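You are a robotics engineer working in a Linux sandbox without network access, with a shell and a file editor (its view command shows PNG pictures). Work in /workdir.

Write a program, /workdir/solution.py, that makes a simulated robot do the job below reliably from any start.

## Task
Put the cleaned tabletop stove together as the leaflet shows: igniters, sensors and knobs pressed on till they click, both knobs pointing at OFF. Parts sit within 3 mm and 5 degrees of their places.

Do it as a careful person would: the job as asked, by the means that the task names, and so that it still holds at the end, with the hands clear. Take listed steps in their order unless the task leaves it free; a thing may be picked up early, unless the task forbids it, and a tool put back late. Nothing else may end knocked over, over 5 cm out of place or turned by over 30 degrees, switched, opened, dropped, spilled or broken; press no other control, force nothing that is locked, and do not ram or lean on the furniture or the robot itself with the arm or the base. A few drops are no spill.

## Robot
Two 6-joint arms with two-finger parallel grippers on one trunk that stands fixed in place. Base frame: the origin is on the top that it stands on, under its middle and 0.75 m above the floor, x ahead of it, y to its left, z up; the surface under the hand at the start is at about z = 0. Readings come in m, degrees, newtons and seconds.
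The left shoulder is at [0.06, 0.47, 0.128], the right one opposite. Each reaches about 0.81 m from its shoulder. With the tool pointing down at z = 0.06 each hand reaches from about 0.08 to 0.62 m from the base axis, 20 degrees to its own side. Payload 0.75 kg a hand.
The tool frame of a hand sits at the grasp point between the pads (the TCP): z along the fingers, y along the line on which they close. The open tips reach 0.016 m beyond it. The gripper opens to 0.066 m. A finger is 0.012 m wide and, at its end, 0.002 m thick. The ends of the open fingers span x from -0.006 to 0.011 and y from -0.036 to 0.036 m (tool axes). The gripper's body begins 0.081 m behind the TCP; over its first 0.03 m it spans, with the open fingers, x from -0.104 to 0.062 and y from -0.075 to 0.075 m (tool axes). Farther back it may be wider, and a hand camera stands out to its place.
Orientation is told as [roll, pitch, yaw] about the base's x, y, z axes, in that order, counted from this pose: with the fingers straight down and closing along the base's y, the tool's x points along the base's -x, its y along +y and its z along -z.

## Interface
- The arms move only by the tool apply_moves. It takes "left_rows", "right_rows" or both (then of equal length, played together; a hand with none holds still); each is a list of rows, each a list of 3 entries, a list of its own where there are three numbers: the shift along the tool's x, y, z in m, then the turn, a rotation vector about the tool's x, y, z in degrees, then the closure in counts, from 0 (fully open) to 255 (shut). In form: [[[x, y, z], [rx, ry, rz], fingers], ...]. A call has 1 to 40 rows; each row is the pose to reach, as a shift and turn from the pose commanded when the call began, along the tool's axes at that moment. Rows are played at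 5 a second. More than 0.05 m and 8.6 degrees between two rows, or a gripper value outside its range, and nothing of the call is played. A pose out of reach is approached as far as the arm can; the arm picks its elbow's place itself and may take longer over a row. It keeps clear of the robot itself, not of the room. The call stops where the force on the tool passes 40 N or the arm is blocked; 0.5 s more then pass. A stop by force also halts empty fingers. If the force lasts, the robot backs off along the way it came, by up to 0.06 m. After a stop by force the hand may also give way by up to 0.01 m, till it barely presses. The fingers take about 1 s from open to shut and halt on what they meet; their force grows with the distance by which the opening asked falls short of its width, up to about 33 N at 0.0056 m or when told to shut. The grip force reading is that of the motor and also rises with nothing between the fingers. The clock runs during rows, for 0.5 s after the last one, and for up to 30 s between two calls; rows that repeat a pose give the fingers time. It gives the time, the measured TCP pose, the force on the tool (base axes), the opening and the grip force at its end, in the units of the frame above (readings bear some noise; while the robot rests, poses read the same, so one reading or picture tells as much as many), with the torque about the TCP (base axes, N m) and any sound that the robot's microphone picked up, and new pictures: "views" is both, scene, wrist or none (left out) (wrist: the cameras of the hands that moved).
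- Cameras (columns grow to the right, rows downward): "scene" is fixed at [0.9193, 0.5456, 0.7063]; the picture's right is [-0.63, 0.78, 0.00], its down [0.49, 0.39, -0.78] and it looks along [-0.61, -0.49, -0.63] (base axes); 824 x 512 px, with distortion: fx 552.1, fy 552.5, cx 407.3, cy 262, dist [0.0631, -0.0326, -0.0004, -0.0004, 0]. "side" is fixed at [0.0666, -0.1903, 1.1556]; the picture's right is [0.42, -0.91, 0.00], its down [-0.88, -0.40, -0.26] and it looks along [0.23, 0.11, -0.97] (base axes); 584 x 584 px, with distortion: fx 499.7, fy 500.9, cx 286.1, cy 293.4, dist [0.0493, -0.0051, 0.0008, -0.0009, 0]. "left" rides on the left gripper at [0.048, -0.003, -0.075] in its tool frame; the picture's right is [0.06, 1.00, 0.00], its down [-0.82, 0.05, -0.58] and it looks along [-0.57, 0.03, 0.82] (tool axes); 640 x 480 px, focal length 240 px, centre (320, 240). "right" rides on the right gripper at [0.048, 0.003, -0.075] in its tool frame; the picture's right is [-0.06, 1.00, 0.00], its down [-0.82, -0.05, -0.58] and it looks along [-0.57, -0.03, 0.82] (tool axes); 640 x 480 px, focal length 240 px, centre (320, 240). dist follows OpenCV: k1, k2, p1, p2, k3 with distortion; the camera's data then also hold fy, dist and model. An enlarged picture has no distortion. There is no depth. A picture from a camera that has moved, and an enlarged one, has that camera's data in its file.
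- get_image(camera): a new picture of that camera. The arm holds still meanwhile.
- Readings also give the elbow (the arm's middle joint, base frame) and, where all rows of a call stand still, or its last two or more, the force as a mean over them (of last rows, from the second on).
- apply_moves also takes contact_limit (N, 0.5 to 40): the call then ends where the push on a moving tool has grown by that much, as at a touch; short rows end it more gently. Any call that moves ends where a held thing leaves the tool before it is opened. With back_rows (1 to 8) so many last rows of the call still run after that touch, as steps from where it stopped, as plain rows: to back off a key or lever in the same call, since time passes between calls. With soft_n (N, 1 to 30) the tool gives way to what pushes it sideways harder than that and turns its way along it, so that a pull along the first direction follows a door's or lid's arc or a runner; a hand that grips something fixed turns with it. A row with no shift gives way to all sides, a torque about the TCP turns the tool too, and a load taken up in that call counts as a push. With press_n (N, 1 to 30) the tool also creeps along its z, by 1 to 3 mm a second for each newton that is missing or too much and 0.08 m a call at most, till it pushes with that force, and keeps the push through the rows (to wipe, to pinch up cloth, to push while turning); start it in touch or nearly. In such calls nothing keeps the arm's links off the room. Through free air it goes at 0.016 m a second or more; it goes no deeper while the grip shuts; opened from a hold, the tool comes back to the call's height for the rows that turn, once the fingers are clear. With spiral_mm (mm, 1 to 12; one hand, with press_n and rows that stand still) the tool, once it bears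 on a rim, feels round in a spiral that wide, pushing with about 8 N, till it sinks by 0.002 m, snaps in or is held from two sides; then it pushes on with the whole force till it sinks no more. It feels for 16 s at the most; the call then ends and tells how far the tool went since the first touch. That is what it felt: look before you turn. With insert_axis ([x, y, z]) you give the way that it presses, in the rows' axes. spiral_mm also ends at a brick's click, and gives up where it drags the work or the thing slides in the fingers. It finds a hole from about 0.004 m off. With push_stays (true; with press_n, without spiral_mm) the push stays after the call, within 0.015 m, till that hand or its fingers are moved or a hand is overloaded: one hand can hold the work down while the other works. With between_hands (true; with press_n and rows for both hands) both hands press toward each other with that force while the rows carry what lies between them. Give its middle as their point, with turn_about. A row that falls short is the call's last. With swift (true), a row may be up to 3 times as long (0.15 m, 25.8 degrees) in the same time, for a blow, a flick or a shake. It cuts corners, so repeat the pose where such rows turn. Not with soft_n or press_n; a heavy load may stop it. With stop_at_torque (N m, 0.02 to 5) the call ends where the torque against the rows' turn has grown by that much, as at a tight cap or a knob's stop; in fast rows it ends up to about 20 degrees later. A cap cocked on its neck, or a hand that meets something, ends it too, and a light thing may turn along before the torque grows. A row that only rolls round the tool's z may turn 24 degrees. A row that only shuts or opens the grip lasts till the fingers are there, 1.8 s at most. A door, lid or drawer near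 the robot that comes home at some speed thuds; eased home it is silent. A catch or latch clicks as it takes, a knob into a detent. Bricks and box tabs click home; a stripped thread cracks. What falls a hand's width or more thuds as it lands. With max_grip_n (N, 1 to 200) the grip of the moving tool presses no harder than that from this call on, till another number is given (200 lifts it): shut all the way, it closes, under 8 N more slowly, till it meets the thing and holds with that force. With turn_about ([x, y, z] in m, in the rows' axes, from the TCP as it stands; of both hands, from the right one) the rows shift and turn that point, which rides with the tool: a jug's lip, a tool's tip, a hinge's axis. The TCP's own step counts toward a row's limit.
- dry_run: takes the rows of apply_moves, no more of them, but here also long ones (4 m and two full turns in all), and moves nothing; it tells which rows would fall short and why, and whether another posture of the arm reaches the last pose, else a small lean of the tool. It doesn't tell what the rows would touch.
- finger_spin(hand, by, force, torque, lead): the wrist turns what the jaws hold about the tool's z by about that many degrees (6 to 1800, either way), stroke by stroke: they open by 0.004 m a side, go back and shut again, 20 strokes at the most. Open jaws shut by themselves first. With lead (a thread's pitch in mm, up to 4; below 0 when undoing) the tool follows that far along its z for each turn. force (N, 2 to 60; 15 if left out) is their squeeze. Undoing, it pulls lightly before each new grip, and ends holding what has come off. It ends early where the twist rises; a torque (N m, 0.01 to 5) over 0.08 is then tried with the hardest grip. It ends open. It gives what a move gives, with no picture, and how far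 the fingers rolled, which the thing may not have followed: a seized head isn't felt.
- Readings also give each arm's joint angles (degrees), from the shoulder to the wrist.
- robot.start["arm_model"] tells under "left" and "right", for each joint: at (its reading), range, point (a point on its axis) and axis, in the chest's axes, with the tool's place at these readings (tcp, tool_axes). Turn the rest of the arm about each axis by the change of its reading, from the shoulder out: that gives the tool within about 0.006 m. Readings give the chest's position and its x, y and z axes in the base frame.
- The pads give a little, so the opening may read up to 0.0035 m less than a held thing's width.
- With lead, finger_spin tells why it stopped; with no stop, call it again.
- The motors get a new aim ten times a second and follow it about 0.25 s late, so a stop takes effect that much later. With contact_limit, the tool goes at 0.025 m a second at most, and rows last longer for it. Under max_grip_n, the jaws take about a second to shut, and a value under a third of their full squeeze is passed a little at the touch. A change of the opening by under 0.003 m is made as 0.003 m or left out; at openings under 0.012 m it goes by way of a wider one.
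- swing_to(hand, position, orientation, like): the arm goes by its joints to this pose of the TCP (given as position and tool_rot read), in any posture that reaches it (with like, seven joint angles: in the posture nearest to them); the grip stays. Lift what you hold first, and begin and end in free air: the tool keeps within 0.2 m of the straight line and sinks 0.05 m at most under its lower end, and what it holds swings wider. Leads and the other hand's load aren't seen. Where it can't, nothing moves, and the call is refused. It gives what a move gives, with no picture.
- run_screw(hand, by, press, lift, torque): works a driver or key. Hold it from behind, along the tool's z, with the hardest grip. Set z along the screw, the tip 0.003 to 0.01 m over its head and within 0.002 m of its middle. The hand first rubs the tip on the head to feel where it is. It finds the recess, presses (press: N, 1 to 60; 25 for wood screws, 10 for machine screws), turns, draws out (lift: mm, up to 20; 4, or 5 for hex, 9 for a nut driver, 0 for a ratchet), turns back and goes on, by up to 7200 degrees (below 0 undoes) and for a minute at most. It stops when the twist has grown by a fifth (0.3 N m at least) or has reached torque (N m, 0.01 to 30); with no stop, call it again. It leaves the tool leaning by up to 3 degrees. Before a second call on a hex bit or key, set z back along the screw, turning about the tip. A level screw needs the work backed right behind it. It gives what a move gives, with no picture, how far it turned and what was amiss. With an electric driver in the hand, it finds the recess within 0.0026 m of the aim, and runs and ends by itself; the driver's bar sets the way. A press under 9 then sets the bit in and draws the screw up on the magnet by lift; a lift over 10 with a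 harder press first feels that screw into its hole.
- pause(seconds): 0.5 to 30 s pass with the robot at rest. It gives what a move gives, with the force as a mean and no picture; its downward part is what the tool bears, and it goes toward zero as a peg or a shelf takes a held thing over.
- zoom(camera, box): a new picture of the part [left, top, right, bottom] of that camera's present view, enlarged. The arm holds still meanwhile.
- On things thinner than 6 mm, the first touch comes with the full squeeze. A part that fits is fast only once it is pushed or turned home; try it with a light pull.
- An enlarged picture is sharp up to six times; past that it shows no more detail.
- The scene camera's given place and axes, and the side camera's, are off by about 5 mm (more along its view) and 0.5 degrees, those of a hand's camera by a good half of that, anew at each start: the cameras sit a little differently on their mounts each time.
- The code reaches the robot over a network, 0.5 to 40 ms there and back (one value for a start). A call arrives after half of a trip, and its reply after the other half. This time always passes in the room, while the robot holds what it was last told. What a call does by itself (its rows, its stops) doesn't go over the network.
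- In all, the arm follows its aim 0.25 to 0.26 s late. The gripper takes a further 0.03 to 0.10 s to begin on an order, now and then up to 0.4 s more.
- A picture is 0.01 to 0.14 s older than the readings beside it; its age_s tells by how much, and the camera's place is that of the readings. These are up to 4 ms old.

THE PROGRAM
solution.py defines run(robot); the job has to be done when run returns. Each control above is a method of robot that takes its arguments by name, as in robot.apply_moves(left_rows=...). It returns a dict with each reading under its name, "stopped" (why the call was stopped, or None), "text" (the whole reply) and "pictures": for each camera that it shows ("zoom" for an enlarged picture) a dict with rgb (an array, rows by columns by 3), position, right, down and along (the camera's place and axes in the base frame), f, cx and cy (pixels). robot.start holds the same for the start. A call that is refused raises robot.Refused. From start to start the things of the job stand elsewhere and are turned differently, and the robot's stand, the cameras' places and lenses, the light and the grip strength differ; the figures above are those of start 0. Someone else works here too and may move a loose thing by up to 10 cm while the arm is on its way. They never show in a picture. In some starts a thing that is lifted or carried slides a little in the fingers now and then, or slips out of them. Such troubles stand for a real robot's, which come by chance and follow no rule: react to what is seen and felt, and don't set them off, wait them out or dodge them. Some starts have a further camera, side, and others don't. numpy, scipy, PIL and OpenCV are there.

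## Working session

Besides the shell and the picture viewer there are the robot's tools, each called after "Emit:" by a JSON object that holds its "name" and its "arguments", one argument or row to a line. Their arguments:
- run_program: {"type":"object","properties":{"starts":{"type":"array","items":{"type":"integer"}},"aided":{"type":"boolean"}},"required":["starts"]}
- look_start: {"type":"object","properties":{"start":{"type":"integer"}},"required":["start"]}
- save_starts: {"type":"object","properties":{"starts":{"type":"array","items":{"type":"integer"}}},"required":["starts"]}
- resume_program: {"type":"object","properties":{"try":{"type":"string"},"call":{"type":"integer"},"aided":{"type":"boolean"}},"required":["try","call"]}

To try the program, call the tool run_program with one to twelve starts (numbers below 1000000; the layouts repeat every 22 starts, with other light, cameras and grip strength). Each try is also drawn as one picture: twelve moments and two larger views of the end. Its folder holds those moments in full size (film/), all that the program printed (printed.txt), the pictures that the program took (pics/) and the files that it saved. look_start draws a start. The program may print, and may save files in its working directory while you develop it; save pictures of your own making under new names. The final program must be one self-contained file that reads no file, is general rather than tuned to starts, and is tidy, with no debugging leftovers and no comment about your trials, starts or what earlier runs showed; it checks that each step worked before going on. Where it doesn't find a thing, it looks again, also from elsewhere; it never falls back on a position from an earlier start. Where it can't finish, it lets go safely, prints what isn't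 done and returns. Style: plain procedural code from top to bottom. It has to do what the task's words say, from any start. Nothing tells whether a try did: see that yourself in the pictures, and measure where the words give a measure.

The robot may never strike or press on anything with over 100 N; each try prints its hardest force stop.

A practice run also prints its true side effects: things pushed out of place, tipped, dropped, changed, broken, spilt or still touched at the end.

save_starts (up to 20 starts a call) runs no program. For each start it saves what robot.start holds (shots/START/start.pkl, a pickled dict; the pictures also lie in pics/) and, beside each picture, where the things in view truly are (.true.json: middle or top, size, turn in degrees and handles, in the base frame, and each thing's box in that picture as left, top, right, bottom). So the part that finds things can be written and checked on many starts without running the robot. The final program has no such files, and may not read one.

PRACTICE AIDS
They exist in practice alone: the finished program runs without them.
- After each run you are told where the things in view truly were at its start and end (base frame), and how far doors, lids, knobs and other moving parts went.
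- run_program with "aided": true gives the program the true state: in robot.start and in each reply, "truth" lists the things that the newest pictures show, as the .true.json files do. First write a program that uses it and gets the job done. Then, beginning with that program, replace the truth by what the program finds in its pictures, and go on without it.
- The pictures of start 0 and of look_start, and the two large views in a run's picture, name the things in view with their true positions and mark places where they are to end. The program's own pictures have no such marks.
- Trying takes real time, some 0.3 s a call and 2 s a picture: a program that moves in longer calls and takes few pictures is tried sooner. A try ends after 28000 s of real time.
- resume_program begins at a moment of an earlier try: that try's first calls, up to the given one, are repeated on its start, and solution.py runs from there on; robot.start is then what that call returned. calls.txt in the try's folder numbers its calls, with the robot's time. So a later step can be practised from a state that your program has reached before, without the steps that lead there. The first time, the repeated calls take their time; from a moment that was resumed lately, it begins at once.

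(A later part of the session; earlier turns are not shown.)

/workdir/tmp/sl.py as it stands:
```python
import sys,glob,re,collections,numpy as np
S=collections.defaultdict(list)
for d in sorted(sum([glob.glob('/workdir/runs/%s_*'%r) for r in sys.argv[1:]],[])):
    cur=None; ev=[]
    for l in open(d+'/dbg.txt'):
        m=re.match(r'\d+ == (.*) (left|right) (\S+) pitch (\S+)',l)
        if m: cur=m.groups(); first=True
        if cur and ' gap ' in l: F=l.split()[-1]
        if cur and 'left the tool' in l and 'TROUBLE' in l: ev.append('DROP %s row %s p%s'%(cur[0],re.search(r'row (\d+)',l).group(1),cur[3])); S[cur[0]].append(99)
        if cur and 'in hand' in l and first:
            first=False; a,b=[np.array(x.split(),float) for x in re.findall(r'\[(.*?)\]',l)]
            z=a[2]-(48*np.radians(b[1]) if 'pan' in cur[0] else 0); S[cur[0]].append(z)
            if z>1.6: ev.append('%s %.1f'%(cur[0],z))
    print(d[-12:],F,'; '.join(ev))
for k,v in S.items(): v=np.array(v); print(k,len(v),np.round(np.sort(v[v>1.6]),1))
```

Emit:
{"name": "run_program", "arguments": {
  "starts": [110,111,112,113,114,115,116,117],
  "aided": true
}}

```text
start 110: the program ran to its end; ended at 928 s after 545 calls; force stops 0; side effects: none; picture: runs/027_start110/film.png
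truly, at the start (base frame, m): drip ring middle [0.502, 0.245, 0.008], turned -85.0 degrees; large burner base middle [0.244, 0.388, 0.014], turned -118.0 degrees; large flame ring middle [0.341, 0.398, 0.008], turned -87.0 degrees; large burner cap middle [0.323, 0.48, 0.007], turned -78.0 degrees; pan support middle [0.268, 0.241, 0.034], turned -89.0 degrees; knob bezel middle [0.122, 0.071, 0.004], turned -58.0 degrees; drip ring middle [0.527, -0.347, 0.008], turned -93.0 degrees; small burner base middle [0.277, -0.49, 0.014], turned -106.0 degrees; small flame ring middle [0.357, -0.485, 0.008], turned -74.0 degrees; small burner cap middle [0.443, -0.473, 0.007], turned -85.0 degrees; pan support middle [0.205, -0.351, 0.034], turned -95.0 degrees; knob bezel middle [0.325, -0.337, 0.004], turned -101.0 degrees; igniter middle [0.183, -0.075, 0.017], turned -176.0 degrees; flame sensor middle [0.186, 0.012, 0.017], turned -143.0 degrees; stove knob middle [0.213, 0.071, 0.013], turned -121.0 degrees; igniter middle [0.246, -0.048, 0.017], turned -175.0 degrees
truly, at the end (base frame, m): drip ring middle [0.428, 0.037, 0.066], turned -88.0 degrees; large burner base middle [0.428, 0.037, 0.077], turned -173.0 degrees; large flame ring middle [0.428, 0.037, 0.093], turned -164.0 degrees; large burner cap middle [0.428, 0.037, 0.102], turned -123.0 degrees; pan support middle [0.429, 0.036, 0.092], turned -179.0 degrees; knob bezel middle [0.311, 0.036, 0.062], turned -28.0 degrees; drip ring middle [0.428, -0.146, 0.066], turned -51.0 degrees; small burner base middle [0.428, -0.147, 0.077], turned -105.0 degrees; small flame ring middle [0.427, -0.147, 0.093], turned -89.0 degrees; small burner cap middle [0.427, -0.148, 0.102], turned -26.0 degrees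; pan support middle [0.428, -0.147, 0.092], turned -90.0 degrees; knob bezel middle [0.31, -0.147, 0.062], turned -101.0 degrees; igniter middle [0.402, -0.119, 0.08], turned -102.0 degrees; flame sensor middle [0.402, 0.009, 0.08], turned -163.0 degrees; stove knob middle [0.31, 0.037, 0.079], turned -90.0 degrees; igniter middle [0.402, 0.065, 0.08], turned 138.0 degrees
The stove is put together.

start 111: the program ran to its end; ended at 969 s after 569 calls; force stops 0; side effects: none; picture: runs/027_start111/film.png
truly, at the start (base frame, m): drip ring middle [0.515, 0.246, 0.008], turned -101.0 degrees; large burner base middle [0.241, 0.37, 0.014], turned -92.0 degrees; large flame ring middle [0.337, 0.4, 0.008], turned -72.0 degrees; large burner cap middle [0.209, 0.449, 0.007], turned -77.0 degrees; pan support middle [0.27, 0.238, 0.034], turned -94.0 degrees; knob bezel middle [0.226, 0.131, 0.004], turned -89.0 degrees; drip ring middle [0.558, -0.351, 0.008], turned -93.0 degrees; small burner base middle [0.331, -0.475, 0.014], turned -60.0 degrees; small flame ring middle [0.412, -0.354, 0.008], turned -108.0 degrees; small burner cap middle [0.458, -0.509, 0.007], turned -92.0 degrees; pan support middle [0.295, -0.343, 0.034], turned -90.0 degrees; knob bezel middle [0.227, -0.186, 0.004], turned -70.0 degrees; igniter middle [0.231, -0.113, 0.017], turned -144.0 degrees; flame sensor middle [0.218, 0.013, 0.017], turned -150.0 degrees; stove knob middle [0.186, 0.072, 0.013], turned -102.0 degrees; igniter middle [0.234, -0.045, 0.017], turned 144.0 degrees
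truly, at the end (base frame, m): drip ring middle [0.428, 0.036, 0.066], turned -113.0 degrees; large burner base middle [0.428, 0.037, 0.077], turned -135.0 degrees; large flame ring middle [0.428, 0.036, 0.093], turned -148.0 degrees; large burner cap middle [0.427, 0.037, 0.102], turned 117.0 degrees; pan support middle [0.428, 0.035, 0.092], turned -179.0 degrees; knob bezel middle [0.31, 0.036, 0.062], turned -105.0 degrees; drip ring middle [0.428, -0.148, 0.066], turned -51.0 degrees; small burner base middle [0.428, -0.147, 0.077], turned 60.0 degrees; small flame ring middle [0.428, -0.147, 0.093], turned -124.0 degrees; small burner cap middle [0.428, -0.147, 0.102], turned -62.0 degrees; pan support middle [0.427, -0.147, 0.092], turned -90.0 degrees; knob bezel middle [0.31, -0.147, 0.062], turned -70.0 degrees; igniter middle [0.402, -0.119, 0.08], turned -113.0 degrees; flame sensor middle [0.402, 0.009, 0.08], turned -165.0 degrees; stove knob middle [0.31, 0.037, 0.079], turned -90.0 degrees; igniter middle [0.402, 0.065, 0.08], turned 173.0 degrees
The stove is put together.

start 112: the program ran to its end; ended at 2268 s after 1064 calls; force stops 0; side effects: none; picture: runs/027_start112/film.png
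truly, at the start (base frame, m): drip ring middle [0.531, 0.245, 0.008], turned -90.0 degrees; large burner base middle [0.218, 0.376, 0.014], turned -113.0 degrees; large flame ring middle [0.344, 0.271, 0.008], turned -109.0 degrees; large burner cap middle [0.347, 0.501, 0.007], turned -97.0 degrees; pan support middle [0.201, 0.236, 0.034], turned -89.0 degrees; knob bezel middle [0.142, 0.023, 0.004], turned -89.0 degrees; drip ring middle [0.508, -0.352, 0.008], turned -86.0 degrees; small burner base middle [0.241, -0.505, 0.014], turned -103.0 degrees; small flame ring middle [0.37, -0.488, 0.008], turned -118.0 degrees; small burner cap middle [0.48, -0.462, 0.007], turned -87.0 degrees; pan support middle [0.29, -0.36, 0.034], turned -93.0 degrees; knob bezel middle [0.167, -0.239, 0.004], turned -59.0 degrees; igniter middle [0.239, -0.027, 0.017], turned -164.0 degrees; flame sensor middle [0.195, 0.011, 0.017], turned -166.0 degrees; stove knob middle [0.213, 0.069, 0.013], turned -117.0 degrees; igniter middle [0.255, -0.121, 0.017], turned 171.0 degrees
truly, at the end (base frame, m): drip ring middle [0.428, 0.037, 0.066], turned -60.0 degrees; large burner base middle [0.428, 0.037, 0.077], turned 99.0 degrees; large flame ring middle [0.428, 0.037, 0.093], turned -139.0 degrees; large burner cap middle [0.428, 0.037, 0.102], turned -156.0 degrees; pan support middle [0.201, 0.236, 0.034], turned -89.0 degrees; knob bezel middle [0.142, 0.023, 0.004], turned -89.0 degrees; drip ring middle [0.428, -0.147, 0.066], turned -104.0 degrees; small burner base middle [0.428, -0.147, 0.077], turned -87.0 degrees; small flame ring middle [0.506, -0.481, 0.008], turned -89.0 degrees; small burner cap middle [0.507, -0.481, 0.017], turned 46.0 degrees; pan support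 middle [0.29, -0.36, 0.034], turned -93.0 degrees; knob bezel middle [0.167, -0.239, 0.004], turned -59.0 degrees; igniter middle [0.402, 0.065, 0.08], turned 152.0 degrees; flame sensor middle [0.402, 0.009, 0.08], turned 169.0 degrees; stove knob middle [0.213, 0.069, 0.013], turned -117.0 degrees; igniter middle [0.402, -0.119, 0.08], turned 109.0 degrees
looking round: the arm fell short
small burner cap: it does not sit right
looking round: the arm fell short
Stopped: the small burner cap could not be fitted. Not fitted: small burner cap, pan support, pan support, bezel, bezel, knob, knob.

start 113: the program ran to its end; ended at 971 s after 561 calls; force stops 0; side effects: none; picture: runs/027_start113/film.png
truly, at the start (base frame, m): drip ring middle [0.461, 0.146, 0.008], turned -84.0 degrees; large burner base middle [0.142, 0.203, 0.014], turned -73.0 degrees; large flame ring middle [0.332, 0.263, 0.008], turned -89.0 degrees; large burner cap middle [0.277, 0.36, 0.007], turned -121.0 degrees; pan support middle [0.295, 0.133, 0.034], turned -90.0 degrees; knob bezel middle [0.202, 0.025, 0.004], turned -76.0 degrees; drip ring middle [0.535, -0.472, 0.008], turned -85.0 degrees; small burner base middle [0.195, -0.58, 0.014], turned -121.0 degrees; small flame ring middle [0.347, -0.602, 0.008], turned -96.0 degrees; small burner cap middle [0.425, -0.578, 0.007], turned -93.0 degrees; pan support middle [0.27, -0.458, 0.034], turned -88.0 degrees; knob bezel middle [0.126, -0.208, 0.004], turned -69.0 degrees; igniter middle [0.247, -0.123, 0.017], turned 154.0 degrees; flame sensor middle [0.188, -0.084, 0.017], turned 179.0 degrees; stove knob middle [0.238, -0.046, 0.013], turned -125.0 degrees; igniter middle [0.249, -0.188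, 0.017], turned 169.0 degrees
truly, at the end (base frame, m): drip ring middle [0.428, -0.062, 0.066], turned -88.0 degrees; large burner base middle [0.428, -0.063, 0.077], turned 2.0 degrees; large flame ring middle [0.428, -0.064, 0.093], turned -43.0 degrees; large burner cap middle [0.428, -0.064, 0.102], turned 116.0 degrees; pan support middle [0.428, -0.061, 0.092], turned 179.0 degrees; knob bezel middle [0.31, -0.063, 0.062], turned -166.0 degrees; drip ring middle [0.428, -0.247, 0.066], turned -87.0 degrees; small burner base middle [0.428, -0.247, 0.077], turned -78.0 degrees; small flame ring middle [0.428, -0.247, 0.093], turned 8.0 degrees; small burner cap middle [0.428, -0.247, 0.102], turned -64.0 degrees; pan support middle [0.427, -0.247, 0.092], turned -90.0 degrees; knob bezel middle [0.31, -0.247, 0.062], turned -145.0 degrees; igniter middle [0.402, -0.035, 0.08], turned -85.0 degrees; flame sensor middle [0.402, -0.091, 0.08], turned 179.0 degrees; stove knob middle [0.31, -0.063, 0.079], turned -89.0 degrees; igniter middle [0.402, -0.219, 0.08], turned 137.0 degrees
The stove is put together.

start 114: the program ran to its end; ended at 944 s after 549 calls; force stops 0; side effects: none; picture: runs/027_start114/film.png
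truly, at the start (base frame, m): drip ring middle [0.465, 0.233, 0.008], turned -90.0 degrees; large burner base middle [0.17, 0.273, 0.014], turned -74.0 degrees; large flame ring middle [0.327, 0.391, 0.008], turned -84.0 degrees; large burner cap middle [0.271, 0.476, 0.007], turned -72.0 degrees; pan support middle [0.307, 0.241, 0.034], turned -91.0 degrees; knob bezel middle [0.146, 0.042, 0.004], turned -69.0 degrees; drip ring middle [0.508, -0.367, 0.008], turned -102.0 degrees; small burner base middle [0.163, -0.352, 0.014], turned -115.0 degrees; small flame ring middle [0.335, -0.487, 0.008], turned -97.0 degrees; small burner cap middle [0.488, -0.492, 0.007], turned -89.0 degrees; pan support middle [0.285, -0.347, 0.034], turned -86.0 degrees; knob bezel middle [0.21, -0.224, 0.004], turned -99.0 degrees; igniter middle [0.232, -0.023, 0.017], turned 169.0 degrees; flame sensor middle [0.184, -0.027, 0.017], turned -179.0 degrees; stove knob middle [0.223, 0.06, 0.013], turned -159.0 degrees; igniter middle [0.257, -0.126, 0.017], turned -165.0 degrees
truly, at the end (base frame, m): drip ring middle [0.428, 0.037, 0.066], turned -60.0 degrees; large burner base middle [0.428, 0.037, 0.077], turned -104.0 degrees; large flame ring middle [0.428, 0.037, 0.093], turned -160.0 degrees; large burner cap middle [0.428, 0.038, 0.102], turned -117.0 degrees; pan support middle [0.428, 0.036, 0.092], turned 89.0 degrees; knob bezel middle [0.31, 0.036, 0.062], turned -174.0 degrees; drip ring middle [0.428, -0.148, 0.066], turned -87.0 degrees; small burner base middle [0.428, -0.147, 0.077], turned -145.0 degrees; small flame ring middle [0.428, -0.148, 0.093], turned -81.0 degrees; small burner cap middle [0.428, -0.148, 0.102], turned -58.0 degrees; pan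 support middle [0.428, -0.147, 0.092], turned -1.0 degrees; knob bezel middle [0.309, -0.147, 0.062], turned -129.0 degrees; igniter middle [0.402, 0.065, 0.08], turned 125.0 degrees; flame sensor middle [0.402, 0.009, 0.08], turned 165.0 degrees; stove knob middle [0.31, 0.037, 0.079], turned -90.0 degrees; igniter middle [0.402, -0.119, 0.08], turned -31.0 degrees
The stove is put together.

start 115: the program ran to its end; ended at 1007 s after 573 calls; force stops 0; side effects: none; picture: runs/027_start115/film.png
truly, at the start (base frame, m): drip ring middle [0.532, 0.252, 0.008], turned -87.0 degrees; large burner base middle [0.165, 0.312, 0.014], turned -112.0 degrees; large flame ring middle [0.343, 0.353, 0.008], turned -97.0 degrees; large burner cap middle [0.213, 0.476, 0.007], turned -108.0 degrees; pan support middle [0.296, 0.234, 0.034], turned -90.0 degrees; knob bezel middle [0.17, 0.133, 0.004], turned -97.0 degrees; drip ring middle [0.497, -0.346, 0.008], turned -89.0 degrees; small burner base middle [0.22, -0.498, 0.014], turned -90.0 degrees; small flame ring middle [0.427, -0.479, 0.008], turned -89.0 degrees; small burner cap middle [0.509, -0.463, 0.007], turned -66.0 degrees; pan support middle [0.266, -0.361, 0.034], turned -91.0 degrees; knob bezel middle [0.111, -0.122, 0.004], turned -58.0 degrees; igniter middle [0.251, -0.146, 0.017], turned 145.0 degrees; flame sensor middle [0.188, -0.023, 0.017], turned 180.0 degrees; stove knob middle [0.179, 0.058, 0.013], turned -143.0 degrees; igniter middle [0.24, -0.186, 0.017], turned -165.0 degrees
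truly, at the end (base frame, m): drip ring middle [0.428, 0.036, 0.066], turned -74.0 degrees; large burner base middle [0.428, 0.037, 0.077], turned 129.0 degrees; large flame ring middle [0.428, 0.036, 0.093], turned 159.0 degrees; large burner cap middle [0.428, 0.036, 0.102], turned 73.0 degrees; pan support middle [0.428, 0.035, 0.092], turned 90.0 degrees; knob bezel middle [0.31, 0.036, 0.062], turned -21.0 degrees; drip ring middle [0.428, -0.147, 0.066], turned -46.0 degrees; small burner base middle [0.428, -0.147, 0.077], turned 1.0 degrees; small flame ring middle [0.427, -0.147, 0.093], turned -29.0 degrees; small burner cap middle [0.427, -0.148, 0.102], turned -35.0 degrees; pan support middle [0.428, -0.147, 0.092], turned -90.0 degrees; knob bezel middle [0.31, -0.148, 0.062], turned -133.0 degrees; igniter middle [0.402, 0.065, 0.08], turned -141.0 degrees; flame sensor middle [0.402, 0.009, 0.08], turned 165.0 degrees; stove knob middle [0.31, 0.037, 0.079], turned -90.0 degrees; igniter middle [0.402, -0.119, 0.08], turned -45.0 degrees
The stove is put together.

start 116: the program ran to its end; ended at 1039 s after 586 calls; force stops 0; side effects: none; picture: runs/027_start116/film.png
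truly, at the start (base frame, m): drip ring middle [0.465, 0.15, 0.008], turned -78.0 degrees; large burner base middle [0.159, 0.274, 0.014], turned -80.0 degrees; large flame ring middle [0.336, 0.265, 0.008], turned -90.0 degrees; large burner cap middle [0.324, 0.346, 0.007], turned -113.0 degrees; pan support middle [0.278, 0.138, 0.034], turned -94.0 degrees; knob bezel middle [0.182, 0.016, 0.004], turned -97.0 degrees; drip ring middle [0.434, -0.428, 0.008], turned -92.0 degrees; small burner base middle [0.175, -0.597, 0.014], turned -106.0 degrees; small flame ring middle [0.373, -0.604, 0.008], turned -96.0 degrees; small burner cap middle [0.454, -0.549, 0.007], turned -92.0 degrees; pan support middle [0.271, -0.455, 0.034], turned -88.0 degrees; knob bezel middle [0.184, -0.333, 0.004], turned -81.0 degrees; igniter middle [0.251, -0.12, 0.017], turned 177.0 degrees; flame sensor middle [0.189, -0.16, 0.017], turned -172.0 degrees; stove knob middle [0.22, -0.056, 0.013], turned -95.0 degrees; igniter middle [0.235, -0.176, 0.017], turned -179.0 degrees
truly, at the end (base frame, m): drip ring middle [0.427, -0.063, 0.066], turned -76.0 degrees; large burner base middle [0.428, -0.063, 0.077], turned -19.0 degrees; large flame ring middle [0.428, -0.063, 0.093], turned -19.0 degrees; large burner cap middle [0.428, -0.063, 0.102], turned 127.0 degrees; pan support middle [0.427, -0.063, 0.092], turned 179.0 degrees; knob bezel middle [0.31, -0.062, 0.062], turned -172.0 degrees; drip ring middle [0.427, -0.248, 0.066], turned -120.0 degrees; small burner base middle [0.428, -0.247, 0.077], turned -47.0 degrees; small flame ring middle [0.428, -0.247, 0.093], turned -81.0 degrees; small burner cap middle [0.428, -0.247, 0.102], turned -63.0 degrees;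 pan support middle [0.428, -0.247, 0.092], turned -90.0 degrees; knob bezel middle [0.309, -0.247, 0.062], turned -96.0 degrees; igniter middle [0.402, -0.035, 0.08], turned -105.0 degrees; flame sensor middle [0.402, -0.275, 0.08], turned -151.0 degrees; stove knob middle [0.31, -0.063, 0.079], turned -90.0 degrees; igniter middle [0.402, -0.219, 0.08], turned 135.0 degrees
large flame ring: stopped in row 17 (left hand): the held thing left the tool; the commanded pose is now the measured one
The stove is put together.

start 117: the program ran to its end; ended at 957 s after 583 calls; force stops 0; side effects: none; picture: runs/027_start117/film.png
truly, at the start (base frame, m): drip ring middle [0.505, 0.203, 0.008], turned -81.0 degrees; large burner base middle [0.142, 0.191, 0.014], turned -56.0 degrees; large flame ring middle [0.325, 0.318, 0.008], turned -96.0 degrees; large burner cap middle [0.302, 0.424, 0.007], turned -101.0 degrees; pan support middle [0.306, 0.195, 0.034], turned -89.0 degrees; knob bezel middle [0.143, 0.046, 0.004], turned -79.0 degrees; drip ring middle [0.491, -0.403, 0.008], turned -82.0 degrees; small burner base middle [0.19, -0.554, 0.014], turned -73.0 degrees; small flame ring middle [0.335, -0.551, 0.008], turned -88.0 degrees; small burner cap middle [0.506, -0.547, 0.007], turned -105.0 degrees; pan support middle [0.261, -0.409, 0.034], turned -92.0 degrees; knob bezel middle [0.225, -0.288, 0.004], turned -75.0 degrees; igniter middle [0.192, -0.03, 0.017], turned -172.0 degrees; flame sensor middle [0.17, -0.098, 0.017], turned -154.0 degrees; stove knob middle [0.221, 0.017, 0.013], turned -118.0 degrees; igniter middle [0.227, -0.082, 0.017], turned 153.0 degrees
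truly, at the end (base frame, m): drip ring middle [0.428, -0.013, 0.066], turned -81.0 degrees; large burner base middle [0.428, -0.013, 0.077], turned -40.0 degrees; large flame ring middle [0.429, -0.013, 0.093], turned -65.0 degrees; large burner cap middle [0.429, -0.013, 0.102], turned -161.0 degrees; pan support middle [0.428, -0.012, 0.092], turned -1.0 degrees; knob bezel middle [0.31, -0.013, 0.062], turned -20.0 degrees; drip ring middle [0.428, -0.197, 0.066], turned -36.0 degrees; small burner base middle [0.428, -0.197, 0.077], turned -44.0 degrees; small flame ring middle [0.428, -0.197, 0.093], turned -58.0 degrees; small burner cap middle [0.428, -0.197, 0.102], turned -60.0 degrees; pan support middle [0.428, -0.197, 0.092], turned -90.0 degrees; knob bezel middle [0.31, -0.197, 0.062], turned -90.0 degrees; igniter middle [0.402, 0.015, 0.08], turned -139.0 degrees; flame sensor middle [0.402, -0.041, 0.08], turned -171.0 degrees; stove knob middle [0.31, -0.013, 0.079], turned -90.0 degrees; igniter middle [0.402, -0.169, 0.08], turned -177.0 degrees
The stove is put together.
```

```bash
cd /workdir; python3 tmp/st.py 027 | cut -c1-220; python3 tmp/sl.py 027
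```

```text
flame sensor  n16 retries 0 | hand share 0.76 min 0.63 | rest z 1.9±0.5 [1.2 2.8] | check 0.78 min 0.65 off 0.5 max 0.9 | press 20 max 33, again 1
igniter       n16 retries 1 | hand share 0.72 min 0.65 | rest z 2.4±0.6 [0.7 3.4] | check 0.84 min 0.78 off 0.5 max 1.1 | press 17 max 20, again 0
drip ring     n16 retries 0 | hand share 0.76 min 0.46 | rest z -0.1±0.6 [-1.3 1.2] | check 0.86 min 0.79 off 0.6 max 1.1 
burner base   n16 retries 1 | hand share 0.85 min 0.73 | rest z 0.3±0.3 [-0.2 1.0] | check 0.88 min 0.81 off 0.4 max 0.8 
flame ring    n16 retries 1 | hand share 0.86 min 0.73 | rest z 0.3±0.4 [-0.4 1.4] | check 0.88 min 0.73 off 0.8 max 1.3 
burner cap    n16 retries 0 | hand share 0.95 min 0.92 | rest z 0.2±0.7 [-0.8 2.3] | check 0.95 min 0.82 off 0.8 max 2.6 
pan support   n14 retries 0 | hand share 0.77 min 0.72 | rest z -0.3±0.6 [-1.4 0.5] | check 0.76 min 0.67 off 0.7 max 1.5 
bezel         n14 retries 2 | hand share 0.90 min 0.77 | rest z -0.3±0.2 [-0.8 0.1] | check 0.96 min 0.88 off 0.5 max 0.9 
knob          n14 retries 0 | hand share 0.89 min 0.79 | rest z 1.4±0.4 [0.7 2.0] | check 0.89 min 0.86 off 0.7 max 1.4 | press 20 max 26, again 0
027/111 110 igniter l -8 rests [9.9, 2.0] hand [(34, 0.65, 0.3, 0.6, -0.5)]  1
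027/111 446 bezel l 0 rests [6.3, 0.1] hand [(86, 0.9, 0.2, -0.3, 0.3)]  
027/112 54 flame sensor r -16 rests [1.4] hand [(26, 0.88, -0.5, 0.5, -0.1)] [(27, 0.82, np.float64(1.4)), (28, 0.72, np.float64(0.9))] 2
027/112 583 small burner cap r 0 rests [0.6] hand [(140, 0.93, -0.5, 0.4, -0.3)] [(141, 1.0, np.float64(2.4)), (142, 1.0, np.float64(2.6))]  small burner cap it does not sit right
027/112 611 small burner cap r -8 rests [11.7, 11.5, 11.8, 18.4, 17.9, 12.0, 12.3, 11.4] hand []  
027/115 448 bezel l 0 rests [6.5, -0.3] hand [(87, 0.92, -0.1, -0.1, -0.4)]  
027/116 270 large flame ring l -36 rests [] hand []   large flame ring stopped in row 17 (left hand): the
027/116 339 small flame ring r 0 rests [3.4, 0.4] hand [(79, 0.83, -0.4, 0.6, 1.5)]  
027/117 221 large burner base l -30 rests [14.2, 14.4, 14.1, -0.1] hand [(50, 0.79, -0.1, 0.9, 0.5)]  
[(-36, 4), (-30, 5), (-23, 3), (-16, 22), (-8, 17), (0, 68), (8, 13), (16, 3), (23, 3)]
027_start110 27.0 
027_start111 31.2 
027_start112 25.6 
027_start113 29.8 
027_start114 33.0 
027_start115 33.0 
027_start116 33.4 DROP large flame ring row 17 p-36
027_start117 33.2 
flame sensor 16 []
igniter 16 []
drip ring 16 []
large burner base 8 []
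small burner base 8 []
large flame ring 9 [99.]
small flame ring 8 []
large burner cap 8 []
small burner cap 8 []
pan support 14 []
bezel 14 []
knob 14 []
```

```bash
cd /workdir; wc -l src/*.py; cat src/i_work.py
```

```text
   91 src/a_head.py
  192 src/b_arm.py
  172 src/c_vision.py
   76 src/d_stove.py
   42 src/dev.py
   62 src/e_calibrate.py
   19 src/exp1.py
   37 src/exp2.py
   26 src/exp3.py
   18 src/exp4.py
   18 src/exp5.py
   45 src/exp6.py
   26 src/exp7.py
   17 src/exp8.py
  118 src/f_parts.py
  223 src/g_room.py
  131 src/h_fallen.py
  258 src/i_work.py
 1571 total
# ---------------------------------------------------------------- taking and fitting a part

# Offsets from its place at which a part is tried in turn.
SEARCH = [np.zeros(3)] * 2 + [r * MM * heading(k * np.pi / 3) for r in (1.5, 3) for k in (0, 3, 1, 4, 2, 5)]


def frame_for(thing):
    return WHOLE if KINDS[thing["name"]]["hole"] else NEARER


def take(world, thing, plan):
    """Grips a thing, after two looks on the way down; returns False instead if they show that something was moved."""
    arm = plan["arm"]
    planned = [(other, other["pose"]) for other in world["things"] if other["pose"] is not None]
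    top = max(solid[:, 2].max() for solid in solids_of(thing))
    for clearance in (max(0.09 - top, 0.045), 0.018):
        hand = thing["pose"] @ plan["turn"] @ plan["grip"]
        hand = raised(hand, top + clearance - hand[2, 3])
        if clearance > 0.04:
            travel(world, arm, hand, plan["opening"])
        else:
            follow(arm, arc(arm, hand_at(arm), hand, 0.015))
        take_stock(world, look(arm, frame_for(thing)), thing)
        if not thing["seen"] or any(np.abs(other["pose"] - pose)[:3].dot([0.02, 0, 0, 1]).max() > 7 * MM for other, pose in planned):
            dbg('MOVED')  #dbg
            return False
    lower(arm, thing["pose"] @ plan["turn"] @ plan["grip"])
    set_fingers(arm, 0)
    dbg('gap',arm['gap'],round(plan['held'],4),arm['reply'][arm['name']+'_gripper_force'])  #dbg
    if abs(arm["gap"] - plan["held"]) > 1.6 * MM:
        mislay(thing, thing["pose"])
        raise Trouble("the grip missed it")
    arm["load"], arm["in_hand"] = thing, inverse(hand_at(arm)) @ thing["pose"] @ plan["turn"]
    arm["in_hand"][1, 3] = inverse(plan["grip"])[1, 3]
    return True


def measure_load(arm):
    """Corrects where the held part lies in the hand; it may have slid along the fingers or turned between them.

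    Returns the share of its outline that was found.
    """
    view = look(arm, frame_for(arm["load"]))
    shape = [(moved(arm["in_hand"], solid), change) for solid, change in KINDS[arm["load"]["name"]]["shape"]]
    spread = [1.2 * MM, 0.8 * MM, 0.6 * MM, 0.7 * DEG, 2 * DEG, 0.3 * DEG]
    best, slip, most = 0.45, np.eye(4), 0
    for x, y, z, turn in itertools.product((0, -2, 2), (0, -1.5, 1.5), (0, 1.5, 3, 5), (0, -6, 6)):
        guess = view["hand"] @ pose_of(np.array([x, y, z]) * MM, (0, turn * DEG, 0))
        pose, share = fit_shape([view], shape, guess, spread, 1.5 * MM)
        change = inverse(view["hand"]) @ pose
        merit = share - np.abs([change[0, 3] / MM, change[2, 3] / MM, turn_of(change)[1] / DEG]) @ (0.015, 0.03, 0.008)
        most = max(most, share)
        if merit > best and share > 0.58:
            best, slip = merit, change
    dbg('in hand',view['id'],round(best,2),round(most,2),slip[:3,3]/MM,turn_of(slip)/DEG,arm['gap'])  #dbg
    arm["in_hand"] = slip @ arm["in_hand"]
    return most


def load_at(arm):
    return hand_at(arm) @ arm["in_hand"]


def sink(arm, place, entry):
    """Lowers the held part until it rests, steering it to a place while it is above the entry height.

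    Returns how high above that place it then is.
    """
    point, home, free = arm["in_hand"][:3, 3], place @ inverse(arm["in_hand"]), arm["push"]
    for _ in range(24):
        height = (load_at(arm) - place)[2, 3]
        if height < 0.5 * MM:
            break
        if arm["push"] < free + 3.5:
            drop = 4 * MM if 5 * MM < height < entry - 3 * MM else 2.3 * MM
            step_down(arm, raised(home, height - drop) if height > entry else raised(hand_at(arm), -drop), point)
        else:
            play(arm, [arm["aim"] + lead_for(arm, point, 2.5)] * 2)
            if (load_at(arm) - place)[2, 3] > height - 0.6 * MM:
                break
        dbg('  sink',(load_at(arm)-place)[:3,3]/MM,arm['push'])  #dbg
    dbg('rests',(load_at(arm)-place)[:3,3]/MM,arm['push'],free)  #dbg
    return (load_at(arm) - place)[2, 3]


def clicked(arm):
    return arm["sounds"].rfind("snap") > arm["sounds"].rfind("pop")


def press(arm):
    """Pushes down harder and harder, within what the arm allows, until there is a click."""
    for _ in range(9):
        if clicked(arm) or arm["push"] > 29:
            break
        play(arm, [arm["aim"] + lead_for(arm, (0, 0, 0), 4)] * 2)
        dbg('  press',hand_at(arm)[:3,3]/MM,arm['push'])  #dbg
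    dbg('pressed',arm['push'],arm['sounds'])  #dbg


def let_go(arm, opening):
    """Stops pushing, opens the fingers and lifts them clear."""
    relax(arm)
    arm["load"] = None
    set_fingers(arm, opening)
    follow(arm, arc(arm, hand_at(arm), raised(hand_at(arm), 0.05), 0.012))


def put(world, plan, place, offsets):
    """Carries the held part to a place and lowers it there, trying these offsets in turn if it meets a rim."""
    arm, thing = plan["arm"], plan["arm"]["load"]
    part = KINDS[thing["name"]]
    entry = part["entry"] * MM
    for offset in offsets:
        target = pose_of(offset) @ place
        travel(world, arm, raised(target @ inverse(arm["in_hand"]), 0.062 if part["hole"] else entry + 0.028))
        if abs(arm["gap"] - plan["held"]) > 2.5 * MM or measure_load(arm) < part["shown"]:
            raise Trouble("it has shifted in the fingers")
        lower(arm, raised(target @ inverse(arm["in_hand"]), entry + 2.5 * MM), arm["in_hand"][:3, 3])
        if sink(arm, target, entry) < (5.5 if part["clicks"] else 2.6) * MM:
            return
    raise Trouble("it would not go in")


def sits_right(arm, thing, place):
    """Looks whether a part sits at its place, from two heights if need be."""
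    part = KINDS[thing["name"]]
    spread = [2 * MM, 2 * MM, 0.3 * MM, 0.3 * DEG, 0.3 * DEG, 4 * DEG if part["mark"] else 1e-6]
    for again in (False, True):
        if again:
            follow(arm, arc(arm, hand_at(arm), raised(hand_at(arm), 0.03)))
        view = look(arm, frame_for(thing))
        pose, share = fit_shape([view], part["shape"], place, spread, 4 * MM)
        off = inverse(place) @ pose
        dbg('check',view['id'],round(share,2),(pose-place)[:3,3]/MM,turn_of(off)/DEG)  #dbg
        thing.update(pose=pose if share > 0.5 else place, seen=share > 0.5, fallen=share <= 0.5)
        if share > 0.5 and np.hypot(*off[:2, 3]) < 2.4 * MM and abs(yaw_of(off)) < 3 * DEG:
            return True
    return False


def install(world, thing, plan):
    """Puts the held part on its seat, presses it till it clicks if it is to, and checks it."""
    arm, part, place = plan["arm"], KINDS[thing["name"]], plan["place"]
    arm["sounds"] = ""
    put(world, plan, place, SEARCH)
    if part["clicks"]:
        press(arm)
    thing["pose"] = place
    let_go(arm, plan["opening"])
    right = sits_right(arm, thing, place)
    for _ in range(3 if part["clicks"] else 0):
        if thing["seen"] and not (right and clicked(arm)):
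            lower(arm, raised(place @ plan["grip"], part["clicks"] * MM))
            set_fingers(arm, 0)
            press(arm)
            let_go(arm, plan["opening"])
            right = sits_right(arm, thing, place)
    if not (clicked(arm) if part["clicks"] else right):
        raise Trouble("it did not click" if part["clicks"] else "it does not sit right")
    if not right:
        print("The %s has clicked, but was not seen to sit exactly right." % thing["name"])
    thing["fitted"] = True


def set_down(world, plan, place):
    """Puts the held part on the table, feeling for it since the part may hang lower than thought."""
    arm = plan["arm"]
    hand = place @ inverse(arm["in_hand"])
    travel(world, arm, raised(hand, 0.07))
    lower(arm, raised(hand, 0.04), arm["in_hand"][:3, 3])
    sink(arm, place, 0.035)
    mislay(arm["load"], load_at(arm))
    let_go(arm, plan["opening"])


def recover(world, plan):
    """Frees the hand after a trouble; what it still holds goes back on the table."""
    arm, thing = plan["arm"], plan["arm"]["load"]
    if thing and arm["gap"] > plan["held"] / 2:
        try:
            follow(arm, arc(arm, hand_at(arm), raised(hand_at(arm), 0.05)))
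            set_down(world, plan, plan["place"] if thing["fallen"] else thing["pose"] @ plan["turn"])
        except Trouble as trouble:
            print("putting back the %s: %s" % (thing["name"], trouble))
    if arm["load"]:
        mislay(thing, load_at(arm))
    if arm["closure"] == 255:
        let_go(arm, plan["opening"])


# ---------------------------------------------------------------- the job

def seats(x, z, y=0):
    return [pose_of(np.array([x, side * BURNER_Y + y, z]) * MM) for side in (1, -1)]


def leaflet():
    """The leaflet's steps: the parts' names with their seats on the stove, the left burner's before the right's."""
    steps = [("flame sensor", seats(PIN[0], PLATE_TOP, -PIN[1])), ("igniter", seats(PIN[0], PLATE_TOP, PIN[1])),
             ("drip ring", seats(0, 0))]
    for name, z in (("burner base", 4.8), ("flame ring", 27.5), ("burner cap", 37.5)):
        steps += [(size + name, [seat]) for size, seat in zip(("large ", "small "), seats(0, z))]
    return steps + [("pan support", seats(0, 0)), ("bezel", seats(VALVE_X, 0)), ("knob", seats(VALVE_X, 8))]


def fill_seat(world, name, seat):
    """Fits a part of this kind on a seat of the stove, trying again after troubles."""
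    things = [thing for thing in world["things"] if thing["name"] == name and not thing["fitted"]]
    TAG[0]=name  #dbg
    for _ in range(10):
        plan = None
        try:
            if not all(find(world, thing) for thing in things):
                break
            thing = max(things, key=lambda thing: thing["pose"][1, 3] + 10 * thing["pose"][2, 3])
            plan = plan_fitting(world, thing, world["stove"] @ seat)
            direct = plan["cost"] < 40 and not thing["fallen"]
            if not direct:
                plan = plan_aside(world, thing, world["stove"] @ seat)
            if plan["cost"] > 200:
                mislay(thing, thing["pose"])
                plan = None
                raise Trouble("there is no room to grip it")
            dbg('==' if direct else '=aside=',name,plan['arm']['name'],round(plan['cost'],1),'pitch',round(np.arctan2(-plan['grip'][0,2],-plan['grip'][2,2])/DEG),thing['pose'][:3,3],*([] if direct else ['to',plan['place'][:3,3],'tilt',round(tilt_of(plan['place'])/DEG)]))  #dbg
            if not take(world, thing, plan):
                continue
            if direct:
                return install(world, thing, plan)
            set_down(world, plan, plan["place"])
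        except Trouble as trouble:
            print("%s: %s" % (name, trouble))
            dbg('TROUBLE',name,trouble)  #dbg
            if plan:
                recover(world, plan)
    raise Trouble("the %s could not be fitted" % name)


def run(robot):
    arms = [new_arm(robot, name) for name in ("left", "right")]
    steps = [(name, seat) for name, places in leaflet() for seat in places]
    world = None
    try:
        for arm in arms:
            swing(arm, parking_pose(arm))
        world = new_world(arms, calibrate(arms))
        LOG['world']=world; dbg('stove',world['stove'][:3,3],yaw_of(world['stove'])/DEG,*[a['offsets']/DEG for a in arms])  #dbg
        survey(world, survey_spots(world, SURVEY_SPOTS), world["things"])
        while steps:
            fill_seat(world, *steps[0])
            steps.pop(0)
        print("The stove is put together.")
    except Trouble as trouble:
        print("Stopped: %s. Not fitted: %s." % (trouble, ", ".join(name for name, _ in steps)))
    for arm in arms if world else []:
        try:
            carry(world, arm, parking_pose(arm))
        except Trouble as trouble:
            print("parking the %s arm: %s" % (arm["name"], trouble))
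```

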